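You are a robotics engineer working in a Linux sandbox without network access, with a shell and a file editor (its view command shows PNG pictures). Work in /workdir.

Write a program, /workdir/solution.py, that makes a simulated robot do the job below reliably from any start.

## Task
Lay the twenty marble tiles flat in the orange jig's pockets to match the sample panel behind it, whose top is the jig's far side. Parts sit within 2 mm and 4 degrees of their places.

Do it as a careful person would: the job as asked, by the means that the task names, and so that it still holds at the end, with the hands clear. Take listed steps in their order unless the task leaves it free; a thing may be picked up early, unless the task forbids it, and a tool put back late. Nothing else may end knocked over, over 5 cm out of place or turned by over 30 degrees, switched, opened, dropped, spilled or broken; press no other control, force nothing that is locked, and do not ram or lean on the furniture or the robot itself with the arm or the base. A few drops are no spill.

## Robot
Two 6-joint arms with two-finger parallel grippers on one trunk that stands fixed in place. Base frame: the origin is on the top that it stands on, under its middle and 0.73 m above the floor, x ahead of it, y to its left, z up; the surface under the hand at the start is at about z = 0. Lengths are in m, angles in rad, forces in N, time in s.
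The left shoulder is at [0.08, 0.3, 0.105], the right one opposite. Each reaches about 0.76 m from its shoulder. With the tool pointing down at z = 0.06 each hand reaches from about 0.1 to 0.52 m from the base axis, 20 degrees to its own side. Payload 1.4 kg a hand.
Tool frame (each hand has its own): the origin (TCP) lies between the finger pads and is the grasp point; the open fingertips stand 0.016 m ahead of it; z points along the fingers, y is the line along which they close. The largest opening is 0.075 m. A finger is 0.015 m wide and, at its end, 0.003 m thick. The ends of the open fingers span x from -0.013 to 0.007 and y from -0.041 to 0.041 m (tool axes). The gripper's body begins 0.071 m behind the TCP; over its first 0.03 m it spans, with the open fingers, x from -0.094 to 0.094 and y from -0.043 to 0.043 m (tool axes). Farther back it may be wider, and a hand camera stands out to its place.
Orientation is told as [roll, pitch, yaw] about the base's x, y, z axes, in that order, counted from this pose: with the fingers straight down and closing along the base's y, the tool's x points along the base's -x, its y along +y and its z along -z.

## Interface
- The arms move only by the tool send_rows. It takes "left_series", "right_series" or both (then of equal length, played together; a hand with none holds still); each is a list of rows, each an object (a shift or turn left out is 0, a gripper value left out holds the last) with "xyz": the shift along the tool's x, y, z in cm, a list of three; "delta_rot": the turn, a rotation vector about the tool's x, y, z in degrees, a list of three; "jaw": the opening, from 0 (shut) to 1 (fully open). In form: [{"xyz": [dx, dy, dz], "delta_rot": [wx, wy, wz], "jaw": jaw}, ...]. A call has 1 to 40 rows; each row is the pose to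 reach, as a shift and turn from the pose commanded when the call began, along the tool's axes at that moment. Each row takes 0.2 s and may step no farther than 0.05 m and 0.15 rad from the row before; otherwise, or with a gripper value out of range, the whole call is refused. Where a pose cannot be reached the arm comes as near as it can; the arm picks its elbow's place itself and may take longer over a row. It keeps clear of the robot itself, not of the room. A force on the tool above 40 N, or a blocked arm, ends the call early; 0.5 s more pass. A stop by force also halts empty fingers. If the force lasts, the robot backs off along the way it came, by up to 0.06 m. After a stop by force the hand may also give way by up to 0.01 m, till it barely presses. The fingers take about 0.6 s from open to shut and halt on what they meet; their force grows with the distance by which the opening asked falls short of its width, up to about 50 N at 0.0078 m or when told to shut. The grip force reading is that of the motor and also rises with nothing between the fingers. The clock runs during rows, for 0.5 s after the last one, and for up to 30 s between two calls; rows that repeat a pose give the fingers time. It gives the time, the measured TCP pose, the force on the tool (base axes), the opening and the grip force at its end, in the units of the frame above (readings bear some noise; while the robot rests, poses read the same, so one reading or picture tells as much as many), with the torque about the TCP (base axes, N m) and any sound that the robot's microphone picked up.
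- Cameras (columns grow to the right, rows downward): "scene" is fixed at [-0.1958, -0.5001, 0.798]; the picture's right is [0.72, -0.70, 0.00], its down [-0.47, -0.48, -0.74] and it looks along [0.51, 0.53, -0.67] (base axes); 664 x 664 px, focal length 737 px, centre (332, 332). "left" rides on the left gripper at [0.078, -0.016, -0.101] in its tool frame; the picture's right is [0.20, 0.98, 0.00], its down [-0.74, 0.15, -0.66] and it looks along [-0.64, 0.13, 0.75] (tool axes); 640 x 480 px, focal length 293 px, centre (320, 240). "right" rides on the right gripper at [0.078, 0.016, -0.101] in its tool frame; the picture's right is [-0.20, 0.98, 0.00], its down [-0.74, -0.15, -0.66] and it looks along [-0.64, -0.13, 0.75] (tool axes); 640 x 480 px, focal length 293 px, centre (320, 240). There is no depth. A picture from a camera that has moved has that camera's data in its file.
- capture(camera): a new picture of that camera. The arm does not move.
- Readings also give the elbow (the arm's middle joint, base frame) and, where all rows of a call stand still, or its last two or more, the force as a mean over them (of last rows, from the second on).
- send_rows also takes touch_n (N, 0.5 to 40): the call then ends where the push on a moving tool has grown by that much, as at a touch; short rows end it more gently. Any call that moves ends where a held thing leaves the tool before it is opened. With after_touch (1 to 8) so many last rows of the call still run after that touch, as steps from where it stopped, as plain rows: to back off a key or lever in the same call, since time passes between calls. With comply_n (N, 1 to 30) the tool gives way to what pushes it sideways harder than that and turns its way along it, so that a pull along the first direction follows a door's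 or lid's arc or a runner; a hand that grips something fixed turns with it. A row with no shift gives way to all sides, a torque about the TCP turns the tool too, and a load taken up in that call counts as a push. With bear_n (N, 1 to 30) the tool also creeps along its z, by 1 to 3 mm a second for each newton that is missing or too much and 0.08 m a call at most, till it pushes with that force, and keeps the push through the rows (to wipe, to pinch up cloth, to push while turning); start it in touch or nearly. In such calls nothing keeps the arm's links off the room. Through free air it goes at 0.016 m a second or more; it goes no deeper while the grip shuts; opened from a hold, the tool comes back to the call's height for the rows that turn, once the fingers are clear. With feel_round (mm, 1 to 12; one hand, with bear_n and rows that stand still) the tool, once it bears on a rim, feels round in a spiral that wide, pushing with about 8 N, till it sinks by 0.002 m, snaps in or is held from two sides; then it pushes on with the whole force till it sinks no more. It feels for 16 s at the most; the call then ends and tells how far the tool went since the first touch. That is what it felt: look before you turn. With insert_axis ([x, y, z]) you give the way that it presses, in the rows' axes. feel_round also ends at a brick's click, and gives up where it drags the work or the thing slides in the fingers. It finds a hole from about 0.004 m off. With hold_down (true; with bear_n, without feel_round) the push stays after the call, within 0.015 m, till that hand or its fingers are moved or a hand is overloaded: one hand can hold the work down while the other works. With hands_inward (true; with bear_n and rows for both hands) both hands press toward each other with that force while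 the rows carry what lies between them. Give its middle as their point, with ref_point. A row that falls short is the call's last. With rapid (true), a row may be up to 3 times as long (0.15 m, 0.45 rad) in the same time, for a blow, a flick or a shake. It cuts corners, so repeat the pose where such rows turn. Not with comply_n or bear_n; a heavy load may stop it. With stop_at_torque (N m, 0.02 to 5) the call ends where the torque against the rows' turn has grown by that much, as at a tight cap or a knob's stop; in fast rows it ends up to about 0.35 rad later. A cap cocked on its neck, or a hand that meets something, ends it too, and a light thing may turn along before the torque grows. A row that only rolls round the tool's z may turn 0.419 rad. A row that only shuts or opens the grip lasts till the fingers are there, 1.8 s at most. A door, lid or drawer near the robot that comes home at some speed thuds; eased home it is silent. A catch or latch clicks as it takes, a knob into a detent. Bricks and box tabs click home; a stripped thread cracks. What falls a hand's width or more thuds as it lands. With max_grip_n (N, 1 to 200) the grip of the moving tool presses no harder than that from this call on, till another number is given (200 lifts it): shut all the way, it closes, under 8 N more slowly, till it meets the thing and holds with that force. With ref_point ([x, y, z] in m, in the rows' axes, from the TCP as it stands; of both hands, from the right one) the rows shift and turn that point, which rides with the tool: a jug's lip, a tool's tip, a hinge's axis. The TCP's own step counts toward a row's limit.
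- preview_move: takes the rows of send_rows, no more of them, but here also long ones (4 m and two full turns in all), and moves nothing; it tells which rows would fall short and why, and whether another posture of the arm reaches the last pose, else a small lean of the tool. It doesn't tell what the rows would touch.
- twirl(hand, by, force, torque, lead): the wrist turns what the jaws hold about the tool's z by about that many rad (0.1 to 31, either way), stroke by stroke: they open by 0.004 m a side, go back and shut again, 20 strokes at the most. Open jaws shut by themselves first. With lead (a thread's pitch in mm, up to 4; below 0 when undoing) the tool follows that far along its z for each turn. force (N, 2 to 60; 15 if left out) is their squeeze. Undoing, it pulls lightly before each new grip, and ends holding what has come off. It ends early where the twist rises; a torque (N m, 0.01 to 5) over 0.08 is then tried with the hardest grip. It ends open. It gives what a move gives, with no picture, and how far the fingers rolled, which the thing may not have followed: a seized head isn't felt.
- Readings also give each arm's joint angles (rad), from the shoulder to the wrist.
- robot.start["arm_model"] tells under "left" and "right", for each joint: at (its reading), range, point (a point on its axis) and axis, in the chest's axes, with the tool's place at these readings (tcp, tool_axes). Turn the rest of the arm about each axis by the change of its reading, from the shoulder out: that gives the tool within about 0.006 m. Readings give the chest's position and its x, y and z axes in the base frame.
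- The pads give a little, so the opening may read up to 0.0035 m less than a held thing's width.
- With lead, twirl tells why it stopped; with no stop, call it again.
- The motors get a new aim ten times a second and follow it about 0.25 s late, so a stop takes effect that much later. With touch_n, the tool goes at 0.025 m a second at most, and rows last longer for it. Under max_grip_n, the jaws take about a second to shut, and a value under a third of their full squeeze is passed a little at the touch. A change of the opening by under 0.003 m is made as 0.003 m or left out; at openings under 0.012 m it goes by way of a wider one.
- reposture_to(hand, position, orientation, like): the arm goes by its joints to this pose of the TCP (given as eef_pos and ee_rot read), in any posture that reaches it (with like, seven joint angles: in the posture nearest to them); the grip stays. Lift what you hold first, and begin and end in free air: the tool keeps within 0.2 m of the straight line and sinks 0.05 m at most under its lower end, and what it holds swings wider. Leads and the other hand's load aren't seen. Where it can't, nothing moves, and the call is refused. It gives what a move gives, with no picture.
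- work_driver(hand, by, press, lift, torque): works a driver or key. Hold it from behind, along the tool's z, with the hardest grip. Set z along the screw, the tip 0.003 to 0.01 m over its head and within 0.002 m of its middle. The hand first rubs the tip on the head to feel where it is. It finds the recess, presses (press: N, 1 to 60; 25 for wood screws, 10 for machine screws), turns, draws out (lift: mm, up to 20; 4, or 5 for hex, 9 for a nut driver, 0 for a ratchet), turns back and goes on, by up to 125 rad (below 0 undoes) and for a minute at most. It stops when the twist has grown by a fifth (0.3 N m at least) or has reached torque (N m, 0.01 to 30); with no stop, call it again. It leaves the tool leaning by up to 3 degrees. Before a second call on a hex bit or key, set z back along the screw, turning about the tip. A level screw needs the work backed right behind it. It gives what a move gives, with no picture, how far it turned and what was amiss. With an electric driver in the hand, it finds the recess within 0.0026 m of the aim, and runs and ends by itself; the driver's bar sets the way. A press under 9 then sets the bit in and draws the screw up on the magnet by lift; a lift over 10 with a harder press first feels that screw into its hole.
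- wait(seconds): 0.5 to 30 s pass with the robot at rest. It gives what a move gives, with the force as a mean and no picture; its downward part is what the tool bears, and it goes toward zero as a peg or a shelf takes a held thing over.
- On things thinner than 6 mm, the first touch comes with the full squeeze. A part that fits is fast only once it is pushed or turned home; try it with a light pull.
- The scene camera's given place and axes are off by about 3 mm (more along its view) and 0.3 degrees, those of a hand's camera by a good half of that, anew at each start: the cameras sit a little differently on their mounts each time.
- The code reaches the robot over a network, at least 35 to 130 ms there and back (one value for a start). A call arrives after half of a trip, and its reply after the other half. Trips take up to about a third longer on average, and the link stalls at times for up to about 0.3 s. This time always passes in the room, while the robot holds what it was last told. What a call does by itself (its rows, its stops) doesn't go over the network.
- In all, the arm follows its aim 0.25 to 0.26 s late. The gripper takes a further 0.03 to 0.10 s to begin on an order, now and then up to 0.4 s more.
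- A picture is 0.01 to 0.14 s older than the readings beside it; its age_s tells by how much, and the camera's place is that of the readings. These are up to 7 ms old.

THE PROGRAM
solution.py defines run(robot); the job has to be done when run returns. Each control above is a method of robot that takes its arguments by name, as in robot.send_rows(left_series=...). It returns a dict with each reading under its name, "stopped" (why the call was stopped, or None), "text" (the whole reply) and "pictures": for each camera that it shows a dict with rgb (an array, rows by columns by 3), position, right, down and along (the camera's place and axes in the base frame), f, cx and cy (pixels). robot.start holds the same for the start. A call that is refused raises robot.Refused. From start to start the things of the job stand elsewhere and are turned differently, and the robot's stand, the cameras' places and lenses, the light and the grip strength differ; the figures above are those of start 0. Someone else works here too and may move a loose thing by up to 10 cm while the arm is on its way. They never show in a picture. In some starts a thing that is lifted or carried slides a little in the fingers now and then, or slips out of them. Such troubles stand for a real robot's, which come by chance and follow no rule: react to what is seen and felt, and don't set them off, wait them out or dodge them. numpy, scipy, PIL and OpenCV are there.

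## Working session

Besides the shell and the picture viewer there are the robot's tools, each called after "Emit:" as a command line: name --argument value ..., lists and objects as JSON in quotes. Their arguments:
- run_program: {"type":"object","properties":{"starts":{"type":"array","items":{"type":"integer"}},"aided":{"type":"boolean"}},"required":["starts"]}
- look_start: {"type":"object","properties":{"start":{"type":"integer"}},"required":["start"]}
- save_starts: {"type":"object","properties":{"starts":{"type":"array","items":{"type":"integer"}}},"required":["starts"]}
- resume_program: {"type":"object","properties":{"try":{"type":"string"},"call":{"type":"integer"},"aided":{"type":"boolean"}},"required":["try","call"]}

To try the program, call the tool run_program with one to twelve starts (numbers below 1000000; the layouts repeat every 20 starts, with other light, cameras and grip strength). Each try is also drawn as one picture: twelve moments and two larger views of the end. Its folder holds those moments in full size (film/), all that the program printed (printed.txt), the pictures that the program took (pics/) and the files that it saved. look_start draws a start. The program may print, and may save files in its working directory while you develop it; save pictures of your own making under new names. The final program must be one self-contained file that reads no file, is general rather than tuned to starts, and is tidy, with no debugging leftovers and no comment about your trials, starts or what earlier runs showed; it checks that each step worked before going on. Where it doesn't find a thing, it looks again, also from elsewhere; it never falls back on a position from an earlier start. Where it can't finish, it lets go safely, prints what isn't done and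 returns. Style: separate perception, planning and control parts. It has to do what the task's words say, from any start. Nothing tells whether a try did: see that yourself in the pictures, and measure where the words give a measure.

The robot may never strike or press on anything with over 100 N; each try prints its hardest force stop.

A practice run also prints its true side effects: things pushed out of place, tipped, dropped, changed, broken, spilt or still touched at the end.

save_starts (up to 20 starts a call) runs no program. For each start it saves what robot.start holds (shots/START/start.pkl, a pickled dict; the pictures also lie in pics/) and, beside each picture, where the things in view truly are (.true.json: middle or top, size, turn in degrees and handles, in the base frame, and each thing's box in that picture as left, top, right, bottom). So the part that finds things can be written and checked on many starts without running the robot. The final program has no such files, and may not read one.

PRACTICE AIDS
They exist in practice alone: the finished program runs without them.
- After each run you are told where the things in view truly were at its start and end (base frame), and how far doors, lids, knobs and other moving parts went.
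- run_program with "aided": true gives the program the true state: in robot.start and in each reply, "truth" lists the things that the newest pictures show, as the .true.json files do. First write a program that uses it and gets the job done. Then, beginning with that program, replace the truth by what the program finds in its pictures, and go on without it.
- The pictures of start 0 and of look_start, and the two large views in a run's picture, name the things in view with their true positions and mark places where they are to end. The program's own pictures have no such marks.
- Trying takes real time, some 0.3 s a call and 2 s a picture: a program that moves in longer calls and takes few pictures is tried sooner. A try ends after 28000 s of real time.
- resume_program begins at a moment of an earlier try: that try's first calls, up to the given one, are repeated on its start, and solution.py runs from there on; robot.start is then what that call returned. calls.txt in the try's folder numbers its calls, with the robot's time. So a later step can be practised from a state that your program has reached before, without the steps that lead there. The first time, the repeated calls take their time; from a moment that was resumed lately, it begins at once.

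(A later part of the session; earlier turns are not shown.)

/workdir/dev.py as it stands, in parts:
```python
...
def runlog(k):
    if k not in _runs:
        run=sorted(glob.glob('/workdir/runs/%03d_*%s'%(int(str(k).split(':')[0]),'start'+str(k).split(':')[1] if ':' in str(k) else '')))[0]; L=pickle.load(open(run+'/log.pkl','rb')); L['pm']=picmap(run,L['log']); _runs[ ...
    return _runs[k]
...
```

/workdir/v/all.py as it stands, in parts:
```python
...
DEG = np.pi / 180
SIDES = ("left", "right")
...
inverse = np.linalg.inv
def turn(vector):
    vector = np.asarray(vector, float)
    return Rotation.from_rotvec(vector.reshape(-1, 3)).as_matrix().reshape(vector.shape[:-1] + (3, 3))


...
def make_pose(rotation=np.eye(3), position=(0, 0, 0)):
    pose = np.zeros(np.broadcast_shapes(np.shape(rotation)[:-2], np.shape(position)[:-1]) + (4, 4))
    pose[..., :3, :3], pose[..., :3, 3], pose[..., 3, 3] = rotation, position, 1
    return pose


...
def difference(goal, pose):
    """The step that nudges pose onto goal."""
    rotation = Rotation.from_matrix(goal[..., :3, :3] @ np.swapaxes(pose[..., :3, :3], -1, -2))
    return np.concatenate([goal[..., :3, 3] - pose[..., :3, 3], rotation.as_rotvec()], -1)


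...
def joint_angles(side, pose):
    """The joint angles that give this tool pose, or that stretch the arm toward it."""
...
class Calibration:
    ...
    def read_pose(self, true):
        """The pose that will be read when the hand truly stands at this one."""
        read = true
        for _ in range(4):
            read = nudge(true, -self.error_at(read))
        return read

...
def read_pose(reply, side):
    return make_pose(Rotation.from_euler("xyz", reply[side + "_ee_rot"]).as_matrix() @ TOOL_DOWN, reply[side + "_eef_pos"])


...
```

```bash
cd /workdir && cat parts/z_dev.py parts/c_calib.py; cat t62.py; cat t54.py; cat dev.py; cat sub.py
```

```text
# ---- development only
import pickle, time as _time, traceback
class Recorder:
    def __init__(self, robot):
        self._r = robot; self.start = robot.start; self.Refused = robot.Refused; self.log = []; self.n = 0; self.truth = None; self.t = 0
    def __getattr__(self, name):
        f = getattr(self._r, name)
        def call(**kw):
            self.n += 1
            try: r = f(**kw)
            except self.Refused as e:
                self.log.append((name, kw, ('refused', str(e)))); raise
            k = dict(r); k.pop('text', None) if name != 'preview_move' and not r.get('stopped') else 0
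            if 'truth' in r: self.truth = r['truth']
            if 'time' in r: self.t = r['time']
            if r.get('pictures'): k['pictures'] = {c: {a: b for a, b in p.items() if a != 'rgb'} for c, p in r['pictures'].items()}
            self.log.append((name, kw, k)); return r
        return call
np.set_printoptions(precision=2, suppress=True, linewidth=200)
_D = dict(states={}, rec=None, lays=0, picks=0)
def _say(*a): print(f"[{_D['rec'].n} {_D['rec'].t:.0f}s]", *a, flush=True)
def _u(step): return np.round(np.r_[step[:3] / MM, step[3:] / DEG], 1).tolist()
def _pk(t): return (t.colour, t.pose.copy(), t.prior, t.support, t.seen, t.size)
def _wrap(cls, name, before=None, after=None):
    f = getattr(cls, name)
    def g(self, *a, **k):
        c = before(self, *a, **k) if before else None
        r = f(self, *a, **k)
        if after: after(self, c, r, *a, **k)
        return r
    setattr(cls, name, g)
def _study_before(b, view, held=None, *a, **k):
    H = _D['job'].hands[_D['job'].active]
    _D['states'][_D['rec'].n] = dict(prior=view.prior, jig=b.jig, loose=[_pk(t) for t in b.loose], laid={p: _pk(t) for p, t in b.laid.items()},
        held=_pk(H.load_in_world()) if held else None, hands={s: dict(mount=h.mount, opening=h.opening, pose=h.pose) for s, h in _D['job'].hands.items()}, pattern=b.pattern)
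def _study_after(b, c, r, view, held=None, *a, **k):
    s = _D['states'][_D['rec'].n]; s['pose'] = view.pose
    _say('   look inn', _u(difference(view.pose, view.prior[0])), 'jig %d/%.2f' % pooled_support([view] + list(b.laid.values())),
         'meas', None if r is None else len(r), 'loose', len(b.loose),
         (f'held {held.support:.2f}/{held.match:.2f} ' + str(_u(difference(view.prior[0] @ inverse(view.pose) @ held.pose, s['held'][1])))
          + (' SLID' if not np.allclose(held.prior[0], s['held'][1]) else '')) if held else '')
_wrap(Bench, 'study', _study_before, _study_after)
def _doubts(b): return ' '.join('%d:%+.1f%s' % (POCKETS.index(p), t.seating, 'M' if t.is_missing else '') for p, t in b.laid.items() if t.seating < PLAIN_SEATING or t.is_missing)
_wrap(Bench, 'weigh_laid', None, lambda b, c, r, *a: _doubts(b) and _say('     doubt', _doubts(b)))
def _tile(t): return '%s %s %s yaw %d tilt %d' % (t.colour, np.round(np.array(t.size) / MM).astype(int).tolist(), t.pose[:3, 3].round(3).tolist(), round(yaw_of(t.pose) / DEG), round(np.arccos(min(t.pose[2, 2], 1)) / DEG))
_wrap(Job, 'pick', lambda j, m: _say('PICK', m.side, _tile(m.tile), 'w', round(grip_width(m.tile, m.grasp) / MM),
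      'tilt', round(np.arccos(min(1, -m.grasp[2, 2])) / DEG), 'rim', m.by_rim, 'pocket', POCKETS.index(m.pocket)))
_wrap(Job, 'lay', lambda j, h, *a: _say('LAY', POCKETS.index(j.move.pocket)), lambda j, c, r, h, *a: _say('  laid', len(j.bench.laid), 'seating %.1f' % j.bench.laid[j.move.pocket].seating, _u(difference(j.bench.laid[j.move.pocket].likeliest, j.bench.laid[j.move.pocket].pose))))
_wrap(Job, 'put_down', None, lambda j, c, r, h: _say('PUT', _tile((j.fallen or j.bench.loose)[-1])))
_wrap(Job, 'drag', lambda j, d: _say('DRAG', d.side, _tile(d.tile), d.shift, 'tilt', round(np.arccos(min(1, -d.rake[2, 2])) / DEG), 'tip', (apply(d.rake, [0, 0, TIP])[:2] / MM).round()))
_wrap(Job, 'rescue', lambda j, m: _say('RESCUE', m.side, _tile(m.tile), 'w', round(grip_width(m.tile, m.grasp) / MM), 'tip', (apply(m.tile.pose @ m.grasp, [0, 0, TIP]) / MM).round().tolist(), 'tilt', round(np.arccos(min(1, -(m.tile.pose @ m.grasp)[2, 2])) / DEG)))
_wrap(Job, 'nip_home', lambda j, t: _say('NIP', t.nips, _tile(t), '%.1f' % t.seating, _u(difference(t.likeliest, t.pose))), lambda j, c, r, t: _say('  nipped %.1f' % t.seating, t.nips, _u(difference(t.likeliest, t.pose))))
_wrap(Job, 'hunt', lambda j, t, r: _say('HUNT', _tile(t), r), lambda j, c, r, *a: _say('  hunted', r))
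_wrap(Job, 'inspect', lambda j: _say('INSPECT'), lambda j, c, r: _say('  inspected', ' '.join('%.0f' % j.bench.laid[p].seating for p in POCKETS)))
_wrap(Job, 'ease_in', lambda j, h, p: _say('  ease from', _u(difference(h.pose @ h.load.pose, p))), lambda j, c, r, h, p: _say('  eased', r, _u(difference(h.pose @ h.load.pose, p))))
_wrap(Job, 'looks_round', lambda j: _say('SEARCH', [_tile(t) for t in j.bench.loose]))
_wrap(Job, 'survey', None, lambda j, c, r: _say('SURVEYED', j.bench.jig[:2, 3].round(4), round(yaw_of(j.bench.jig) / DEG, 2), ''.join(c[0] for c in j.bench.pattern.values()), len(j.bench.loose)))
_wrap(Job, 'anchor_world', lambda j: _say('ANCHOR', j.bench.jig[:2, 3].round(4), [(h.calibration.base_shift / MM).round(1) for h in j.hands.values()]))
_wrap(Job, '__init__', lambda j, r: _D.update(job=j))
_wrap(Hand, 'check_mount', None, lambda h, c, r, p: h.mount_quality < 9 and _say('   mount', h.side, round(h.mount_quality, 2), _u(difference(h.mount, h.stated_mount))))
_wrap(Calibration, 'learn', lambda c, m, v: _say('   align inn', _u(difference(v.pose, v.prior[0])), v.seen, round(v.support, 2)) if _D['rec'].n not in _D['states'] else 0)
_wrap(Setback, '__init__', lambda s, *a: _say('SETBACK', *a))
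_find_stray = find_stray
def find_stray(views, *a):
    t0 = _time.process_time(); t = _find_stray(views, *a); _say('   stray', len(views), t and (_tile(t), round(t.match, 2)), 'cpu %.1f' % (_time.process_time() - t0)); return t
class _Cap(Exception): pass
def _cap(j):
    if _D['rec'].t > _D.get('cap', 1700): _say('CAP'); j.setbacks = 999
_wrap(Job, 'step', None, lambda j, c, r: _cap(j))
_run = run
def run(robot):
    rec = _D['rec'] = Recorder(robot); t0 = _time.process_time()
    try: _run(rec)
    except Exception: traceback.print_exc(); print(traceback.format_exc())
    finally:
        _say('END cpu', round(_time.process_time() - t0))
        pickle.dump(dict(start=rec.start, log=rec.log, states=_D['states']), open('log.pkl', 'wb'))


# ---- Where the hands truly are -------------------------------------------------------

class Calibration:
    """A Kalman filter for the error between a hand's read pose and its true one.

    The state holds the joints' offsets, their sag under gravity, offsets of the arm's base and of the
    tool, the play of the first joint, and a local remainder that fades as the arm moves on.
    """

    BASE, LOCAL = slice(10, 12), slice(-6, None)
    LOCAL_SPREAD = spread(1.2 * MM, 1.2 * MM, 1.0 * MM, 0.2 * DEG, 0.2 * DEG, 0.2 * DEG)
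    STEP_SPREAD = spread(0.25 * MM, 0.25 * MM, 0.2 * MM, 0.06 * DEG, 0.06 * DEG, 0.06 * DEG)
    PLAY = 0.0022

    def __init__(self, side, read):
        self.side, self.read, self.slack = side, read, 0.0
        joints, sags = [1.5 * DEG] * 6, [0.04, 0.04, 0.08, 0.08]
        base, tool = [3 * MM, 3 * MM, 2 * MM] + [0.3 * DEG] * 3, [1.5 * MM] * 3 + [0.5 * DEG] * 3
        self.covariance = spread(*joints, *sags, *base, *tool, 0.5, *np.sqrt(np.diag(self.LOCAL_SPREAD)))
        self.state = np.zeros(len(self.covariance))
        self.state[-7] = 1.0

    def slopes(self, read, slack):
        points, axes, _ = joint_axes(self.side, joint_angles(self.side, read))
        joints = np.c_[np.cross(axes, read[:3, 3] - points), axes].T
        weight = apply(read, WRIST_IN_TOOL * [0.6, 0, 0.6])
        torques = np.sum(axes * np.cross(weight - points, [0, 0, -1]), axis=1)
        return np.c_[joints, (joints * torques)[:, 1:5], carried_step(ARM_BASES[self.side], read[:3, 3]),
                     np.kron(np.eye(2), read[:3, :3]), joints[:, 0] * slack, np.eye(6)]

    def slack_at(self, read):
        swung = joint_angles(self.side, read)[0] - joint_angles(self.side, self.read)[0]
        return np.clip(self.slack - swung, -self.PLAY, self.PLAY)

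    def fading(self, read):
        step = difference(read, self.read)
        return np.exp(-np.linalg.norm(step[:3]) / 0.25 - np.linalg.norm(step[3:]) / 2.0)

    def error_at(self, read):
        state = self.state.copy()
        state[self.LOCAL] *= self.fading(read)
        return self.slopes(read, self.slack_at(read)) @ state

    def true_pose(self, read):
        return nudge(read, self.error_at(read))

    def read_pose(self, true):
        """The pose that will be read when the hand truly stands at this one."""
        read = true
        for _ in range(4):
            read = nudge(true, -self.error_at(read))
        return read

    def joint_offsets(self):
        """About how much larger the joints' angles for a true pose are than their readings will be."""
        angles = np.array([joint_angles(self.side, self.read)[0], 0.6, 1.5, 1.1, 0, 0])
        return joint_angles(self.side, self.true_pose(joint_axes(self.side, angles)[2])) - angles

    def doubt_base(self, shift):
        """Allows for a jig, and so a whole world, that may be so far from where it seemed."""
        self.covariance[self.BASE, self.BASE] += spread(shift, shift)

    @property
    def base_shift(self):
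        return self.state[self.BASE].copy()

    def shift_world(self, shift):
        self.state[self.BASE] += shift

    def follow(self, read):
        """Takes note that the hand has moved."""
        keep = np.ones(len(self.state))
        keep[self.LOCAL] = self.fading(read)
        self.state *= keep
        self.covariance *= np.outer(keep, keep)
        self.covariance[self.LOCAL, self.LOCAL] += (1 - keep[-1] ** 2) * self.LOCAL_SPREAD + self.STEP_SPREAD
        self.slack, self.read = self.slack_at(read), read

    def expect(self, mount):
        """The camera's likely pose, its covariance and how it depends on the state."""
        tool = self.true_pose(self.read)
        camera = tool @ mount
        slopes = carried_step(tool[:3, 3], camera[:3, 3]) @ self.slopes(self.read, self.slack)
        return camera, slopes @ self.covariance @ slopes.T, slopes

    def learn(self, mount, view):
        """Takes over the camera pose that a fit has drawn from the expected one and a picture."""
        _, covariance, slopes = self.expect(mount)
        gain = self.covariance @ slopes.T @ np.linalg.inv(covariance)
        for _ in range(3):
            self.state += gain @ difference(view.pose, self.true_pose(self.read) @ mount)
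        self.covariance -= gain @ (covariance - view.covariance) @ gain.T
        self.covariance = (self.covariance + self.covariance.T) / 2
from dev import *
def replay(k,a,b):
    L=runlog(k); cmd={s:read_pose(L['start'],s) for s in SIDES}
    for n,(name,kw,r) in enumerate(L['log'],1):
        if name!='send_rows' or not isinstance(r,dict): continue
        s='left' if 'left_series' in kw else 'right'; x=kw[s+'_series'][-1]
        cmd[s]=cmd[s]@make_pose(turn(np.array(x['delta_rot'])*DEG),np.array(x['xyz'])/100); rd=read_pose(r,s)
        short=[r[key] for key in r if 'out of reach' in key]
        if a<=n<=b:
            d=difference(cmd[s],rd); print(n,s[0],'lag',(d[:3]*1000).round(1),(d[3:]/DEG).round(1),'q',np.array(r[s+'_joint angles']),'qc',joint_angles(s,cmd[s]),'F',r[s+'_ft_force'],r[s+'_torque'],short)
        if short or r['stopped']: cmd[s]=rd
if __name__=='__main__':
    for i in range(1,len(sys.argv),3): replay(sys.argv[i],int(sys.argv[i+1]),int(sys.argv[i+2]))
from dev import *
class R: pass
def setup(k,n):
    b,v,held,s,cam=restore(k,n)
    r=R(); r.start=runlog(k)['start']; job=Job(r); job.set_up(b.jig); job.bench=job.planner.bench=b; return job,b,job.planner
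for k,n,col in (('22:36',720,'yellow'),('22:36',644,'green'),('22:46',667,'red'),('22:26',561,'yellow'),('22:39',640,'yellow')):
    job,b,pl=setup(k,n)
    for t in b.loose:
        if t.colour!=col: continue
        g=deep_grasps(t); c=pl.grasp_cost(t,g); print(k,t.xy,round(yaw_of(t.pose)/DEG))
        for i in np.argsort(c.ravel())[:4]:
            s,y,tl=np.unravel_index(i,c.shape); P=t.pose@g[y,tl]
            print('   ',SIDES[s],y,round(ALL_TILTS[tl]/DEG),round(c[s,y,tl],1),'jm %.2f'%joint_margin(joint_angles(SIDES[s],P)),'gap',(pl.body_gap(SIDES[s],np.array([P,raised(P,.03)]),pl.parking[SIDES[1-s]])*1000).round(),'base',round(base_gap(SIDES[s],P)*1000))
        print('  drag',pl.drag_of(t)[0])
    t0=time.time(); m=pl.next_move('left'); print(type(m).__name__,m.side,m.tile.colour,round(time.time()-t0,1))
import glob, json, pickle, sys, time
_src=''.join(open(f).read() for f in sorted(glob.glob('/workdir/parts/[a-y]_*.py')))
open('/workdir/v/all.py','w').write(_src)
exec(compile(_src,'/workdir/v/all.py','exec'))
np.set_printoptions(precision=2,suppress=True,linewidth=200)
def load(fn):
    p=json.load(open(fn[:-4]+'.json')); p={k:np.array(v) if isinstance(v,list) else v for k,v in p.items()}
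    p['rgb']=cv2.imread(fn)[...,::-1].copy(); return p
def start(s): return pickle.load(open(f'/workdir/shots/{s}/start.pkl','rb'))
def truth(s): return json.load(open(f'/workdir/shots/{s}/pics/000_scene.true.json'))['things']
def nominal(S):
    s=1 if S=='left' else -1
    T=np.eye(4); R=np.array([[0.2030*s,-0.7386,-0.6429],[0.9792,0.1531*s,0.1332*s],[0,-0.6565,0.7543]])
    U,_,V=np.linalg.svd(R); T[:3,:3]=U@V; T[:3,3]=[0.0776,-0.016*s,-0.1003]; return T
def canvas(view,k=1):
    im=np.clip(view.rgb[...,::-1],0,255).astype('u1')
    return cv2.resize(im,None,fx=k,fy=k,interpolation=cv2.INTER_CUBIC)
def draw_tile(im,view,t,k=1,col=(255,0,255)):
    c=(view.project(t.corners())+.5)*k-.5
    for i in range(8):
        for b in(1,2,4):
            if not i&b and (i&1 or b==1 or True):
                cv2.line(im,tuple(np.clip(c[i]*16,-1e5,1e5).astype(int)),tuple(np.clip(c[i|b]*16,-1e5,1e5).astype(int)),col if (i&1) else tuple(int(x*.6) for x in col),1,cv2.LINE_AA,4)
def draw_jig(im,view,jig,k=1,col=(255,255,0)):
    for s in RIBS:
        c=(view.project(apply(jig,s))+.5)*k-.5
        cv2.line(im,tuple(np.clip(c[0]*16,-1e5,1e5).astype(int)),tuple(np.clip(c[1]*16,-1e5,1e5).astype(int)),col,1,cv2.LINE_AA,4)
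def labels(view):
    im=np.zeros(view.rgb.shape,'f4')
    for n,c in dict(green=(0,200,0),yellow=(0,255,255),red=(0,0,255),white=(255,255,255),orange=(0,130,255),wood=(90,60,40)).items():
        im+=view.colours[n][...,None]*np.array(c,'f4')
    return np.clip(im*(.3+.7*view.clear[...,None]),0,255).astype('u1')
def sheet(ims,n,fn='/workdir/v/a.png'):
    ims=list(ims)
    while len(ims)%n: ims.append(np.zeros_like(ims[0]))
    cv2.imwrite(fn,np.vstack([np.hstack(ims[i:i+n]) for i in range(0,len(ims),n)]))
def picmap(run,log):
    fs=sorted((f for f in glob.glob(run+'/pics/*.png') if not f.split('/')[-1].startswith('000')),key=lambda f:int(f.split('/')[-1].split('_')[0]))
    ns=[i+1 for i,(n,kw,r) in enumerate(log) if n=='capture']
    return dict(zip(ns,fs))
_runs={}
def runlog(k):
    if k not in _runs:
        run=sorted(glob.glob('/workdir/runs/%03d_*%s'%(int(str(k).split(':')[0]),'start'+str(k).split(':')[1] if ':' in str(k) else '')))[0]; L=pickle.load(open(run+'/log.pkl','rb')); L['pm']=picmap(run,L['log']); _runs[k]=L
    return _runs[k]
def unpk(p):
    t=Tile(p[0],p[1].copy(),p[2][1],p[5] if len(p)>5 else None); t.prior=p[2]; t.support,t.seen=p[3:5]; return t
def restore(k,n):
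    """bench, view, held as they were before the study of call n"""
    L=runlog(k); s=L['states'][n]; name,kw,r=L['log'][n-1]; cam=kw['camera']
    pic=dict(r['pictures'][cam]); pic['rgb']=cv2.imread(L['pm'][n])[...,::-1].copy()
    b=Bench(s['jig']); b.pattern=s['pattern']; b.loose=[unpk(p) for p in s['loose']]; [b.mark_laid(k) for k in s['laid']]
    v=View(pic,*s['prior']); H=s['hands']
    if cam!='scene': v.cover_hand(H[cam]['mount'],H[cam]['opening'])
    v.cover_solids(b.fixtures,np.concatenate([MAST]+[arm_spheres(S,h['pose'])[HAND_SPHERES.stop if S==cam else 0:] for S,h in H.items()]))
    return b,v,(unpk(s['held']) if s['held'] else None),s,cam
def truths(k,n): return [x for x in runlog(k)['log'][n-1][2].get('truth',[]) if 'marble' in x['name']]
def crop(view,t,others=(),top=False,K=5,R=70,radius=1.5,label=''):
    im=canvas(view,K); draw_tile(im,view,t,K)
    m=measure_tile(view,t,list(others),top,radius)
    if m is not None:
        miss,_=edge_terms(view,*m[:3])
        for p,w,e in zip(m[1],m[3],miss): cv2.circle(im,tuple(((p+.5)*K-.5).astype(int)),2,(0,0,255) if w<=.2 else (0,255,255) if abs(e)>.9 else (255,0,0),-1)
    c=(view.project(t.pose[:3,3])*K).astype(int); im=cv2.copyMakeBorder(im,R*K,R*K,R*K,R*K,0)
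    im=im[c[1]:c[1]+2*R*K,c[0]:c[0]+2*R*K].copy(); cv2.putText(im,f'{label} {t.seen}/{t.support:.2f}',(5,20),0,.7,(255,0,255),2); return im
def sub(p,*pairs):
    p='/workdir/parts/'+p; s=open(p).read()
    for a,b in zip(pairs[::2],pairs[1::2]):
        assert s.count(a)==1,(p,a,s.count(a)); s=s.replace(a,b)
    open(p,'w').write(s)
```

```bash
cd /workdir && mkdir -p old/p19 && cp parts/*.py old/p19/ && python t62.py 23:96 468 500 | cut -c1-420; python - <<'E'
from dev import *
L=runlog('23:96')
for j in L['start']['arm_model']['left']['joints'] if isinstance(L['start']['arm_model']['left'],dict) and 'joints' in L['start']['arm_model']['left'] else [L['start']['arm_model']['left']]: print(j)
E
```

```text
469 l lag [-0.2 -1.2 -0.8] [-0.1  0.  -0. ] q [ 0.4   0.14  0.    2.05  0.75  1.44 -0.68] qc [-0.4   0.15  2.05  0.75 -0.14 -0.67] F [-1.1, 0.1, -0.2] [-0.04, -0.03, -0.04] []
470 l lag [ 0.  -0.5 -0.9] [-0.1  0.1 -0. ] q [ 0.41  0.14  0.    2.05  0.75  1.44 -0.68] qc [-0.4   0.15  2.05  0.75 -0.14 -0.67] F [0.8, -0.4, 0.5] [-0.01, -0.02, 0.01] []
471 l lag [ 0.9 -0.6  4.4] [-0.2 -0.6 -0.1] q [ 0.41  0.11  0.    1.95  0.89  1.44 -0.67] qc [-0.41  0.1   1.94  0.9  -0.13 -0.67] F [-0.2, -0.1, -2.0] [-0.02, -0.02, 0.0] []
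472 l lag [-1.4 -1.   0.8] [ 0.1 -0.1 -0.1] q [0.7  0.81 0.   0.89 1.24 1.65 0.67] qc [-0.7   0.81  0.89  1.24  0.08  0.67] F [2.8, -2.3, 1.2] [0.03, 0.02, -0.04] []
474 l lag [-16.9  14.6  -0.5] [ 3.2  4.3 -0.1] q [0.67 1.04 0.   0.52 1.41 1.55 0.65] qc [-0.67  1.04  0.52  1.5  -0.02  0.64] F [-2.1, 1.6, -2.2] [-0.13, -0.13, 0.02] []
475 l lag [-20.4  17.1   7. ] [3.7 5.  0. ] q [0.67 1.03 0.   0.57 1.42 1.55 0.64] qc [-0.66  1.04  0.54  1.55 -0.03  0.64] F [1.2, -0.7, -0.8] [-0.18, -0.23, 0.05] []
476 l lag [-20.8  15.    6.8] [3.8 4.7 0. ] q [0.66 1.01 0.   0.61 1.42 1.55 0.64] qc [-0.66  1.02  0.57  1.56 -0.02  0.64] F [2.6, -2.7, -0.9] [-0.15, -0.17, 0.01] []
477 l lag [-19.4  13.9   8.4] [ 3.6  4.4 -0. ] q [0.66 1.   0.   0.61 1.43 1.55 0.64] qc [-0.67  1.02  0.56  1.56 -0.02  0.64] F [0.2, -0.3, -1.0] [-0.14, -0.19, 0.0] []
478 l lag [-20.9  15.    6.2] [ 4.   5.  -0.1] q [0.66 1.   0.   0.6  1.42 1.55 0.64] qc [-0.67  1.03  0.53  1.58 -0.02  0.64] F [2.9, -1.6, -1.3] [-0.18, -0.19, -0.04] []
479 l lag [-18.1  13.6   8.5] [ 3.5  4.3 -0. ] q [0.67 1.   0.   0.62 1.43 1.55 0.64] qc [-0.67  1.02  0.55  1.57 -0.02  0.64] F [-0.7, 1.9, -0.5] [-0.11, -0.22, -0.01] []
480 l lag [-18.2  12.6   9.9] [ 3.5  4.3 -0.1] q [0.66 1.   0.   0.62 1.43 1.55 0.64] qc [-0.67  1.03  0.53  1.58 -0.02  0.64] F [-0.2, 0.1, -1.9] [-0.18, -0.21, -0.05] ['row 1 (row 1: joint 4 at its end (1 is at the shoulder); short by 0.004 m and 0.0 rad)']
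481 l lag [0.9 0.9 5.9] [0.2 0.3 0.1] q [0.67 0.99 0.   0.62 1.43 1.55 0.64] qc [-0.66  1.02  0.53  1.49 -0.02  0.64] F [2.6, -1.5, -0.9] [-0.13, -0.2, 0.0] ['row 2 (row 2: joint 4 at its end (1 is at the shoulder); short by 0.006 m and 0.0 rad)']
482 l lag [-0.4  0.3 -0.1] [ 0.4  0.6 -0.1] q [0.67 0.97 0.   0.62 1.43 1.55 0.64] qc [-0.67  1.    0.57  1.47 -0.02  0.64] F [0.8, -0.1, -0.9] [-0.19, -0.17, 0.04] []
483 l lag [ 16.6 -15.8  -6.5] [-4.  -4.5  0.3] q [1.   0.74 0.   1.01 1.44 1.51 1.84] qc [-1.    0.73  1.06  1.3  -0.03  1.84] F [0.9, -0.3, -0.5] [0.01, 0.01, 0.02] []
485 l lag [ 20.9 -17.7  -7.1] [-3.7 -4.5  0. ] q [1.   0.71 0.   1.2  1.19 1.52 1.85] qc [-0.99  0.73  1.21  1.07 -0.02  1.84] F [2.6, -2.9, -0.5] [0.07, 0.01, 0.01] []
486 l lag [ 21.7 -17.4  -9.4] [-3.4 -4.3 -0.1] q [1.   0.72 0.   1.18 1.19 1.52 1.85] qc [-0.99  0.75  1.18  1.08 -0.03  1.84] F [-0.2, 1.1, 0.0] [-0.05, -0.01, -0.02] []
487 l lag [ 21.8 -18.1  -8.9] [-3.8 -4.3 -0.1] q [1.   0.73 0.   1.19 1.19 1.52 1.85] qc [-0.99  0.75  1.18  1.07 -0.03  1.84] F [-0.6, 0.5, -0.1] [0.02, 0.0, 0.01] []
488 l lag [ 21.3 -18.8  -7.4] [-3.8 -4.2 -0. ] q [1.   0.73 0.   1.19 1.18 1.52 1.85] qc [-0.99  0.75  1.19  1.07 -0.03  1.84] F [-0.1, 1.6, -1.2] [0.01, -0.03, 0.02] []
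489 l lag [ 22.1 -17.5  -7.7] [-3.7 -4.1  0.2] q [1.   0.73 0.   1.19 1.19 1.52 1.85] qc [-0.99  0.75  1.18  1.07 -0.03  1.84] F [1.7, -3.4, -0.3] [-0.03, 0.06, -0.03] []
490 l lag [ 21.2 -18.   -7.2] [-3.8 -4.2  0.2] q [1.   0.73 0.   1.19 1.19 1.52 1.85] qc [-0.99  0.75  1.18  1.07 -0.03  1.84] F [-1.6, 0.5, -0.5] [-0.02, -0.02, 0.02] []
491 l lag [ 21.  -18.1  -6.9] [-3.8 -4.2  0.2] q [1.   0.73 0.   1.19 1.19 1.52 1.85] qc [-0.99  0.75  1.18  1.07 -0.03  1.84] F [-0.4, 0.8, -0.4] [-0.03, 0.03, 0.0] []
492 l lag [ 21.2 -18.5  -6.6] [-3.8 -4.3  0.2] q [1.   0.73 0.   1.19 1.19 1.52 1.85] qc [-0.99  0.75  1.18  1.07 -0.03  1.84] F [0.9, 0.5, -0.6] [-0.02, -0.01, 0.02] []
493 l lag [ 21.1 -17.4  -7.7] [-3.5 -4.2 -0.1] q [1.   0.73 0.   1.19 1.18 1.52 1.85] qc [-0.99  0.75  1.18  1.07 -0.03  1.84] F [2.2, -2.7, -0.2] [-0.02, 0.02, -0.04] []
494 l lag [ 20.7 -17.4  -7.2] [-3.5 -4.3 -0.3] q [1.   0.73 0.   1.19 1.18 1.52 1.85] qc [-0.99  0.75  1.18  1.07 -0.03  1.84] F [-0.8, 0.0, -0.8] [0.0, 0.0, 0.01] []
495 l lag [ 18.1 -16.6  -8. ] [-3.5 -4.  -0.3] q [1.   0.72 0.   1.06 1.33 1.51 1.85] qc [-0.99  0.74  1.08  1.21 -0.04  1.84] F [-0.6, 1.2, -0.6] [0.03, -0.01, 0.02] []
496 l lag [ 17.3 -16.3 -11.2] [-3.5 -4.4 -0.2] q [1.03 0.83 0.   0.86 1.4  1.52 1.18] qc [-1.03  0.83  0.9   1.27 -0.02  1.17] F [-1.1, 2.0, -2.0] [-0.02, -0.03, 0.03] []
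498 l lag [ 19.7 -17.9  -7.6] [-3.7 -4.4 -0.1] q [1.03 0.82 0.   1.03 1.24 1.51 1.18] qc [-1.03  0.84  1.03  1.14 -0.03  1.17] F [0.3, -1.0, -0.7] [0.02, 0.01, 0.03] []
499 l lag [ 20.4 -17.8  -6.3] [-3.8 -4.4  0.1] q [1.03 0.82 0.   1.03 1.25 1.51 1.18] qc [-1.03  0.84  1.02  1.14 -0.03  1.17] F [0.3, -0.7, -1.6] [-0.01, 0.03, -0.02] []
500 l lag [ 20.3 -17.5  -6.2] [-3.8 -4.4  0.2] q [1.03 0.82 0.   1.03 1.25 1.51 1.18] qc [-1.03  0.84  1.02  1.15 -0.03  1.18] F [-0.2, 0.2, -0.4] [-0.02, -0.01, -0.01] []
{'at': [0.00576, 0.44872, 0.0, 1.33326, 1.37794, 1.56853, 0.00681], 'range': [[-2.58309, 3.01942], [-1.53589, 2.05949], [0.0, 0.0], [0.03491, 3.05433], [-1.53589, 1.53589], [0.03491, 3.10669], [-2.05949, 2.05949]], 'point': [[0.06, 0.3, -0.0409], [0.08, 0.2999, 0.0], [0.08, 0.2999, 0.0], [0.1945, 0.2992, 0.2379], [0.4467, 0.2977, 0.2452], [0.4848, 0.2975, 0.1704], [0.4446, 0.2977, 0.1359]], 'axis': [[0.0, 0.0, -1.0], [0.0058, 1.0, 0.0], [0.0, 0.0, 0.0], [0.0058, 1.0, 0.0], [0.0058, 1.0, 0.0], [0.9998, -0.0058, -0.0186], [0.0186, 0.0022, 0.9998]], 'slides': [False, False, False, False, False, False, False], 'tcp': [0.3982, 0.2974, 0.0057], 'tool_axes': [[-0.9998, -0.0011, 0.0186], [-0.0011, 1.0, -0.0022], [-0.0186, -0.0022, -0.9998]]}
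```

```bash
cd /workdir && cat > t63.py <<'E'
from dev import *
# true (calibrated) minus read joint angles, and the largest read / true joint 4 in each run
for d in sorted(glob.glob('runs/02[23]_*')):
    k=d.split('/')[1]; k=k[:3]+':'+k.split('start')[1]
    L=runlog(k); out={s:[] for s in SIDES}
    last={s:read_pose(L['start'],s) for s in SIDES}
    for n,(name,kw,r) in enumerate(L['log'],1):
        if name=='send_rows' and isinstance(r,dict):
            for s in SIDES: last[s]=read_pose(r,s)
        if n in L['states'] and kw.get('camera') in SIDES:
            s=kw['camera']; st=L['states'][n]
            true=st['pose']@inverse(st['hands'][s]['mount'])
            out[s].append(np.r_[n,joint_angles(s,true),joint_angles(s,last[s])])
    for s in SIDES:
        a=np.array(out[s]); 
        if len(a)==0: continue
        i=a[:,4].argmax()
        print(k,s[0],'offset',np.median(a[:,1:7]-a[:,7:],axis=0).round(3),'max true q4 %.3f read %.3f at %d'%(a[i,4],a[i,10],a[i,0]))
E
python t63.py
```

```text
022:26 l offset [ 0.01  0.02 -0.02  0.01  0.    0.04] max true q4 3.220 read 1.207 at 12
022:26 r offset [-0.01  0.03 -0.03  0.02 -0.02 -0.03] max true q4 1.443 read 1.413 at 449
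022:33 l offset [ 0.02  0.03 -0.03  0.06  0.02  0.04] max true q4 3.323 read 1.124 at 13
022:33 r offset [ 0.03  0.    0.   -0.02 -0.05 -0.02] max true q4 1.353 read 1.372 at 519
022:35 l offset [-0.    0.05 -0.06  0.06  0.05 -0.01] max true q4 3.127 read 0.971 at 12
022:35 r offset [-0.01 -0.01  0.02 -0.   -0.   -0.07] max true q4 1.411 read 1.401 at 458
022:36 l offset [-0.    0.02 -0.02  0.06  0.04  0.03] max true q4 3.435 read 0.961 at 13
022:36 r offset [ 0.01  0.02 -0.02  0.04 -0.04  0.01] max true q4 1.402 read 1.341 at 588
022:37 l offset [-0.03 -0.03  0.04 -0.06  0.02  0.02] max true q4 3.350 read 1.064 at 12
022:37 r offset [-0.03  0.04 -0.04  0.06  0.01 -0.05] max true q4 1.390 read 1.299 at 328
022:38 l offset [ 0.    0.01 -0.01  0.02  0.03  0.  ] max true q4 3.431 read 1.172 at 12
022:38 r offset [ 0.02 -0.03  0.04 -0.06  0.01  0.02] max true q4 1.346 read 1.417 at 602
022:39 l offset [-0.01 -0.01  0.01 -0.07  0.01 -0.01] max true q4 3.431 read 1.210 at 12
022:39 r offset [-0.    0.01 -0.02 -0.04 -0.01 -0.02] max true q4 1.334 read 1.372 at 455
022:46 l offset [ 0.01  0.01 -0.   -0.    0.    0.05] max true q4 3.486 read 1.024 at 18
022:46 r offset [-0.    0.02 -0.02  0.01 -0.02 -0.03] max true q4 1.419 read 1.401 at 544
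023:44 l offset [-0.    0.04 -0.03  0.09 -0.01 -0.08] max true q4 3.349 read 0.911 at 12
023:44 r offset [-0.01 -0.01  0.04  0.05  0.02  0.01] max true q4 1.442 read 1.374 at 457
023:47 l offset [-0.02  0.01 -0.01  0.01  0.02 -0.02] max true q4 3.346 read 1.120 at 12
023:47 r offset [ 0.01  0.01  0.    0.01 -0.04  0.01] max true q4 1.396 read 1.384 at 511
023:56 l offset [-0.01  0.03 -0.04  0.06  0.03  0.03] max true q4 3.230 read 1.114 at 12
023:56 r offset [ 0.01  0.02 -0.01  0.05 -0.04  0.01] max true q4 1.372 read 1.317 at 582
023:66 l offset [ 0.01  0.02 -0.02  0.01  0.    0.04] max true q4 3.141 read 1.192 at 12
023:66 r offset [-0.01  0.02 -0.03  0.02 -0.02 -0.03] max true q4 1.377 read 1.349 at 369
023:76 l offset [-0.01  0.02 -0.02  0.06  0.03  0.03] max true q4 3.515 read 1.251 at 21
023:76 r offset [ 0.01  0.01 -0.    0.04 -0.04  0.  ] max true q4 1.383 read 1.338 at 598
023:96 l offset [-0.    0.03 -0.03  0.06  0.03  0.03] max true q4 3.334 read 0.958 at 12
023:96 r offset [ 0.01  0.02 -0.01  0.04 -0.04  0.01] max true q4 1.433 read 1.379 at 717
```

```bash
cd /workdir && cat > t63.py <<'E'
from dev import *
# where read joint 4 trails the command: true / read angles
for d in sorted(glob.glob('runs/0[12]*_*')):
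    k=d.split('/')[1]; k=k[:3]+':'+k.split('start')[1]
    try: L=runlog(k)
    except Exception as e: continue
    out={s:[] for s in SIDES}
    last={s:read_pose(L['start'],s) for s in SIDES}
    for n,(name,kw,r) in enumerate(L['log'],1):
        if name=='send_rows' and isinstance(r,dict):
            for s in SIDES: last[s]=read_pose(r,s)
        if n>30 and n in L['states'] and kw.get('camera') in SIDES and 'pose' in L['states'][n]:
            s=kw['camera']; st=L['states'][n]
            true=st['pose']@inverse(st['hands'][s]['mount'])
            out[s].append(np.r_[n,joint_angles(s,true),joint_angles(s,last[s])])
    t=k
    for s in SIDES:
        a=np.array(out[s]); 
        if len(a)==0: continue
        i=a[:,4].argmax()
        t+=' | %s q4 true %.3f read %.3f (%d) q3 min true %.2f read %.2f'%(s[0],a[i,4],a[i,10],a[i,0],a[:,3].min(),a[:,9].min())
    print(t)
E
python t63.py | tail -42
```

```text
012:19 | l q4 true 1.293 read 1.372 (444) q3 min true 1.04 read 1.00 | r q4 true 1.353 read 1.451 (618) q3 min true 0.76 read 0.66
012:6 | l q4 true 1.422 read 1.521 (1668) q3 min true 0.60 read 0.28 | r q4 true 1.441 read 1.452 (1386) q3 min true 0.67 read 0.52
013:6 | l q4 true 1.379 read 1.419 (770) q3 min true 0.72 read 0.55 | r q4 true 1.371 read 1.378 (832) q3 min true 0.66 read 0.63
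014:29 | l q4 true 1.422 read 1.429 (535) q3 min true 0.57 read 0.60 | r q4 true 1.342 read 1.416 (450) q3 min true 0.91 read 0.80
014:30 | l q4 true 1.366 read 1.423 (453) q3 min true 0.56 read 0.33
014:34 | l q4 true 1.423 read 1.476 (452) q3 min true 0.55 read 0.46 | r q4 true 1.383 read 1.345 (548) q3 min true 0.73 read 0.80
015:20
015:21 | l q4 true 1.367 read 1.421 (217) q3 min true 0.83 read 0.76 | r q4 true 1.344 read 1.347 (564) q3 min true 0.80 read 0.81
015:22 | l q4 true 1.379 read 1.437 (334) q3 min true 0.76 read 0.66 | r q4 true 1.377 read 1.317 (558) q3 min true 0.89 read 0.99
015:23 | l q4 true 1.389 read 1.435 (491) q3 min true 0.69 read 0.67 | r q4 true 1.394 read 1.512 (465) q3 min true 0.58 read 0.28
015:24 | l q4 true 1.609 read 1.306 (405) q3 min true 0.28 read 0.72 | r q4 true 1.374 read 1.231 (514) q3 min true 0.62 read 0.91
015:25 | l q4 true 1.443 read 1.415 (532) q3 min true 0.58 read 0.59 | r q4 true 1.358 read 1.372 (339) q3 min true 0.78 read 0.80
015:27 | l q4 true 1.491 read 1.506 (572) q3 min true 1.01 read 1.05 | r q4 true 1.349 read 1.368 (486) q3 min true 0.90 read 0.82
015:28 | l q4 true 1.335 read 1.358 (59) q3 min true 0.68 read 0.56 | r q4 true 1.385 read 1.320 (171) q3 min true 0.69 read 0.80
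015:31 | l q4 true 1.366 read 1.337 (555) q3 min true 0.53 read 0.71
015:32 | l q4 true 1.348 read 1.379 (373) q3 min true 0.60 read 0.52 | r q4 true 1.336 read 1.386 (539) q3 min true 0.78 read 0.71
017:1006 | l q4 true 1.419 read 1.399 (622) q3 min true 0.57 read 0.77 | r q4 true 1.406 read 1.418 (580) q3 min true 0.68 read 0.38
017:20 | l q4 true 1.356 read 1.438 (259) q3 min true 0.63 read 0.65 | r q4 true 1.351 read 1.338 (481) q3 min true 0.75 read 0.83
017:32 | l q4 true 1.344 read 1.348 (319) q3 min true 0.90 read 0.90 | r q4 true 1.352 read 1.378 (457) q3 min true 0.74 read 0.73
018:6 | l q4 true 1.123 read 1.126 (33) q3 min true 1.28 read 1.25 | r q4 true 1.189 read 1.185 (78) q3 min true 0.88 read 0.92
019:6 | r q4 true 0.453 read 0.449 (65) q3 min true 1.08 read 1.08
020:6 | l q4 true 1.510 read 1.510 (70) q3 min true 0.74 read 0.78 | r q4 true 1.458 read 1.418 (264) q3 min true 0.91 read 0.97
021:6 | l q4 true 1.277 read 1.292 (106) q3 min true 0.72 read 0.68 | r q4 true 1.212 read 1.212 (55) q3 min true 0.66 read 0.66
022:26 | l q4 true 1.377 read 1.352 (280) q3 min true 0.64 read 0.71 | r q4 true 1.443 read 1.413 (449) q3 min true 0.57 read 0.63
022:33 | l q4 true 1.425 read 1.361 (430) q3 min true 0.82 read 0.89 | r q4 true 1.353 read 1.372 (519) q3 min true 0.90 read 0.89
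022:35 | l q4 true 1.477 read 1.349 (282) q3 min true 0.67 read 0.84 | r q4 true 1.411 read 1.401 (458) q3 min true 0.83 read 0.81
022:36 | l q4 true 1.506 read 1.476 (664) q3 min true 0.60 read 0.55 | r q4 true 1.402 read 1.341 (588) q3 min true 0.59 read 0.67
022:37 | l q4 true 1.360 read 1.394 (257) q3 min true 0.82 read 0.72 | r q4 true 1.390 read 1.299 (328) q3 min true 0.63 read 0.75
022:38 | l q4 true 1.426 read 1.394 (352) q3 min true 0.89 read 0.92 | r q4 true 1.346 read 1.417 (602) q3 min true 0.70 read 0.54
022:39 | l q4 true 1.283 read 1.359 (602) q3 min true 0.91 read 0.89 | r q4 true 1.334 read 1.372 (455) q3 min true 0.57 read 0.65
022:46 | l q4 true 1.392 read 1.392 (318) q3 min true 0.63 read 0.63 | r q4 true 1.419 read 1.401 (544) q3 min true 0.52 read 0.62
023:44 | l q4 true 1.403 read 1.338 (618) q3 min true 0.68 read 0.76 | r q4 true 1.442 read 1.374 (457) q3 min true 0.64 read 0.55
023:47 | l q4 true 1.371 read 1.386 (569) q3 min true 0.99 read 1.02 | r q4 true 1.396 read 1.384 (511) q3 min true 0.81 read 0.81
023:56 | l q4 true 1.393 read 1.310 (89) q3 min true 0.95 read 1.01 | r q4 true 1.372 read 1.317 (582) q3 min true 0.72 read 0.75
023:66 | l q4 true 1.392 read 1.381 (240) q3 min true 0.65 read 0.68 | r q4 true 1.377 read 1.349 (369) q3 min true 0.71 read 0.80
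023:76 | l q4 true 1.501 read 1.467 (568) q3 min true 0.83 read 0.88 | r q4 true 1.383 read 1.338 (598) q3 min true 0.65 read 0.66
023:96 | l q4 true 1.499 read 1.435 (484) q3 min true 0.80 read 0.86 | r q4 true 1.433 read 1.379 (717) q3 min true 0.71 read 0.73
```

```bash
cd /workdir && cat > t64.py <<'E'
from dev import *
allv=[]
for d in sorted(glob.glob('runs/02[23]_*')):
    k=d.split('/')[1]; k=k[:3]+':'+k.split('start')[1]
    L=runlog(k); cmd={s:read_pose(L['start'],s) for s in SIDES}; rows=[]
    for n,(name,kw,r) in enumerate(L['log'],1):
        if name!='send_rows' or not isinstance(r,dict): continue
        s='left' if 'left_series' in kw else 'right'; x=kw[s+'_series'][-1]
        cmd[s]=cmd[s]@make_pose(turn(np.array(x['delta_rot'])*DEG),np.array(x['xyz'])/100); rd=read_pose(r,s)
        short=[r[key] for key in r if 'out of reach' in key]
        dd=difference(cmd[s],rd)
        rows.append(np.r_[n,np.linalg.norm(dd[:2])*1000,dd[2]*1000,np.linalg.norm(dd[3:])/DEG,np.linalg.norm(r[s+'_ft_force'])])
        if short or r['stopped']: cmd[s]=rd
    a=np.array(rows)
    print(k,'xy',np.percentile(a[:,1],[50,95,99,100]).round(1),'z',np.percentile(a[:,2],[0,1,50,99,100]).round(1),'rot',np.percentile(a[:,3],[50,99,100]).round(1),'F',np.percentile(a[:,4],[50,99,100]).round(0))
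E
python t64.py; python t62.py 23:44 590 612 | cut -c1-250
```

```text
022:26 xy [ 1.1  2.5  3.1 11.6] z [-5.  -3.3  0.3  5.4  7.3] rot [0.3 0.8 1.1] F [1. 5. 6.]
022:33 xy [ 1.4  3.3  4.3 24.5] z [-8.3 -5.5  0.5  5.2  6. ] rot [ 0.3  1.  85.1] F [1. 5. 5.]
022:35 xy [0.9 1.7 2.3 3. ] z [-9.  -5.6  0.3  4.8  6.3] rot [0.3 0.9 1.1] F [1. 5. 6.]
022:36 xy [  1.    3.6  17.9 201.8] z [-27.8  -8.1   0.9  10.9  13.4] rot [ 0.4  4.5 60.9] F [1. 5. 6.]
022:37 xy [1.2 5.9 6.7 8.4] z [-12.9  -4.6   0.6  13.3  17.1] rot [0.4 1.3 1.6] F [1. 5. 6.]
022:38 xy [ 1.2  3.5  5.2 63.7] z [-8.1 -4.9  1.2  6.8 10.9] rot [0.4 0.9 3.7] F [1. 5. 6.]
022:39 xy [  1.3   3.3   4.3 253.3] z [-9.8 -4.2  0.4  5.7  9.9] rot [ 0.3  1.  59.3] F [1. 5. 5.]
022:46 xy [1.1 2.3 2.9 3.8] z [-8.3 -4.3  0.8  5.6  6.8] rot [0.3 0.8 0.9] F [1. 5. 6.]
023:44 xy [ 1.   2.5 12.  53.6] z [-40.4 -38.    0.6   5.1   6.7] rot [0.4 5.3 9.2] F [ 1. 27. 29.]
023:47 xy [ 1.1  2.6  3.4 67.2] z [-10.5  -6.9   0.2   5.    7.3] rot [ 0.3  1.  19.8] F [1. 4. 4.]
023:56 xy [1.  2.2 3.  4.2] z [-7.8 -6.6  0.2  5.3  6.1] rot [0.3 1.  1. ] F [1. 5. 5.]
023:66 xy [ 1.   2.6  3.2 12.5] z [-6.3 -4.6  0.1  5.2  5.8] rot [0.4 0.9 1.2] F [1. 5. 5.]
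023:76 xy [1.  2.4 3.1 7.5] z [-6.5 -5.6  0.3  5.   9.9] rot [0.3 0.8 2.2] F [1. 5. 6.]
023:96 xy [  3.3  29.   29.9 154.9] z [-31.  -29.8  -0.4   8.5  10.7] rot [  0.5   6.  108.3] F [1. 5. 6.]
590 l lag [ 0.4 -3.1 -3.7] [-0.9  0.2  0.1] q [0.46 0.07 0.   2.08 0.55 1.75 0.49] qc [-0.46  0.08  2.08  0.53  0.16  0.5 ] F [-0.8, 0.7, 1.0] [0.01, 0.05, 0.02] []
591 l lag [ 0.1 -0.7  2.8] [-0.5 -0.5 -0. ] q [0.46 0.06 0.   2.04 0.6  1.75 0.49] qc [-0.46  0.05  2.04  0.6   0.17  0.49] F [-0.6, 0.6, -0.2] [0.0, -0.02, 0.0] []
592 l lag [-0.  -0.6  2.3] [-0.4 -0.3 -0.3] q [0.46 0.04 0.   1.99 0.66 1.75 0.49] qc [-0.46  0.04  1.99  0.66  0.17  0.49] F [-0.4, 0.4, -0.4] [-0.02, -0.01, 0.01] []
594 l lag [-2.1  1.1 -0.8] [-0.4  0.2  0.2] q [0.07 0.19 0.   2.25 1.3  1.47 0.23] qc [-0.06  0.18  2.26  1.3  -0.1   0.22] F [-1.7, -0.8, -0.9] [0.01, 0.01, -0.03] []
596 l lag [-0.2  0.5 -3.7] [-0.1  0.1  0.3] q [0.05 0.22 0.   2.28 1.25 1.47 0.22] qc [-0.05  0.23  2.28  1.23 -0.1   0.22] F [0.4, 1.0, 3.6] [-0.09, -0.28, 0.04] []
597 l lag [  0.6   0.4 -23.2] [ 1.3 -1.   0. ] q [0.05 0.25 0.   2.27 1.25 1.46 0.2 ] qc [-0.05  0.3   2.31  1.15 -0.1   0.22] F [1.5, 4.2, 18.6] [-0.4, -2.01, 0.5] []
598 l lag [  3.1   1.2 -34.7] [ 2.7 -2.1 -0.1] q [0.05 0.26 0.   2.28 1.24 1.45 0.2 ] qc [-0.06  0.33  2.33  1.08 -0.09  0.24] F [2.6, 6.8, 26.8] [-0.59, -2.94, 0.7] []
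599 l lag [  4.9   3.  -38. ] [ 3.4 -3.1 -0.6] q [0.05 0.26 0.   2.28 1.24 1.45 0.21] qc [-0.08  0.33  2.33  1.06 -0.08  0.26] F [3.3, 5.8, 28.4] [-0.65, -3.17, 0.77] []
600 l lag [  6.4   4.7 -38.2] [ 3.3 -3.5 -0.9] q [0.06 0.24 0.   2.28 1.24 1.46 0.23] qc [-0.08  0.32  2.33  1.06 -0.06  0.27] F [1.6, 6.3, 28.4] [-0.69, -3.01, 0.7] []
601 l lag [  8.    5.1 -37.3] [ 3.8 -3.5 -0.7] q [0.05 0.24 0.   2.29 1.23 1.46 0.21] qc [-0.07  0.32  2.33  1.06 -0.06  0.26] F [0.1, 2.3, 27.0] [-0.63, -2.92, 0.4] []
602 l lag [  8.7   5.4 -37.5] [ 3.9 -3.5 -0.7] q [0.06 0.24 0.   2.28 1.23 1.46 0.21] qc [-0.07  0.32  2.32  1.06 -0.05  0.25] F [0.3, 5.1, 26.9] [-0.67, -2.91, 0.47] []
603 l lag [  9.6   5.6 -38.4] [ 3.8 -4.  -0.5] q [0.06 0.25 0.   2.28 1.24 1.46 0.21] qc [-0.07  0.32  2.32  1.06 -0.05  0.25] F [0.4, 4.1, 27.0] [-0.64, -2.94, 0.49] []
604 l lag [ 10.7   5.6 -39. ] [ 3.8 -4.3 -0.2] q [0.06 0.26 0.   2.27 1.25 1.46 0.21] qc [-0.07  0.33  2.32  1.06 -0.05  0.25] F [0.1, 4.5, 27.2] [-0.67, -2.89, 0.52] []
605 l lag [ 10.8   5.7 -39.4] [ 3.9 -4.4 -0.1] q [0.05 0.26 0.   2.27 1.25 1.46 0.21] qc [-0.06  0.33  2.31  1.06 -0.05  0.25] F [0.6, 3.4, 25.9] [-0.66, -2.87, 0.44] []
606 l lag [ 12.2   5.3 -40.4] [ 4.  -5.1  0.1] q [0.05 0.27 0.   2.27 1.26 1.46 0.2 ] qc [-0.06  0.33  2.31  1.06 -0.05  0.25] F [0.7, 3.4, 26.2] [-0.66, -2.7, 0.36] []
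607 l lag [  9.2   3.6 -11.7] [ 2.4 -2.8 -0.3] q [0.05 0.26 0.   2.25 1.28 1.47 0.21] qc [-0.06  0.27  2.25  1.22 -0.06  0.23] F [-1.8, -1.6, 2.9] [-0.16, -0.29, -0.16] []
608 l lag [-0.9  1.5  2. ] [ 0.5 -0.4  0.3] q [-0.89 -0.04  0.    1.89  1.14  1.58  0.06] qc [ 0.89 -0.05  1.89  1.14  0.01  0.06] F [0.2, 0.0, -0.9] [0.02, -0.01, 0.03] []
609 r lag [-1.6 53.5 -2. ] [8.8 1.7 2.3] q [1.32 0.62 0.   1.25 0.76 1.39 1.19] qc [ 1.33  0.74  1.13  0.61  0.25 -1.19] F [0.1, -1.4, -0.4] [0.01, -0.01, -0.01] ['row 33 (row 33: the arm would meet the other arm; short by 0.015 m and 0.052 rad)']
610 r lag [-2.7 -2.8  1.7] [-0.1 -0.3 -0.3] q [-1.14 -0.07  0.    1.86  1.26  1.62  0.08] qc [-1.16 -0.07  1.85  1.26 -0.05 -0.06] F [0.6, -0.3, -0.8] [-0.01, -0.01, -0.03] []
611 l lag [ 0.9  0.6 -0.3] [-0.1 -0.1  0. ] q [ 0.34 -0.23  0.    2.4   1.3   1.71  0.67] qc [-0.34 -0.22  2.4   1.3   0.14  0.66] F [0.7, 1.2, -0.6] [-0.05, 0.0, -0.01] []
```

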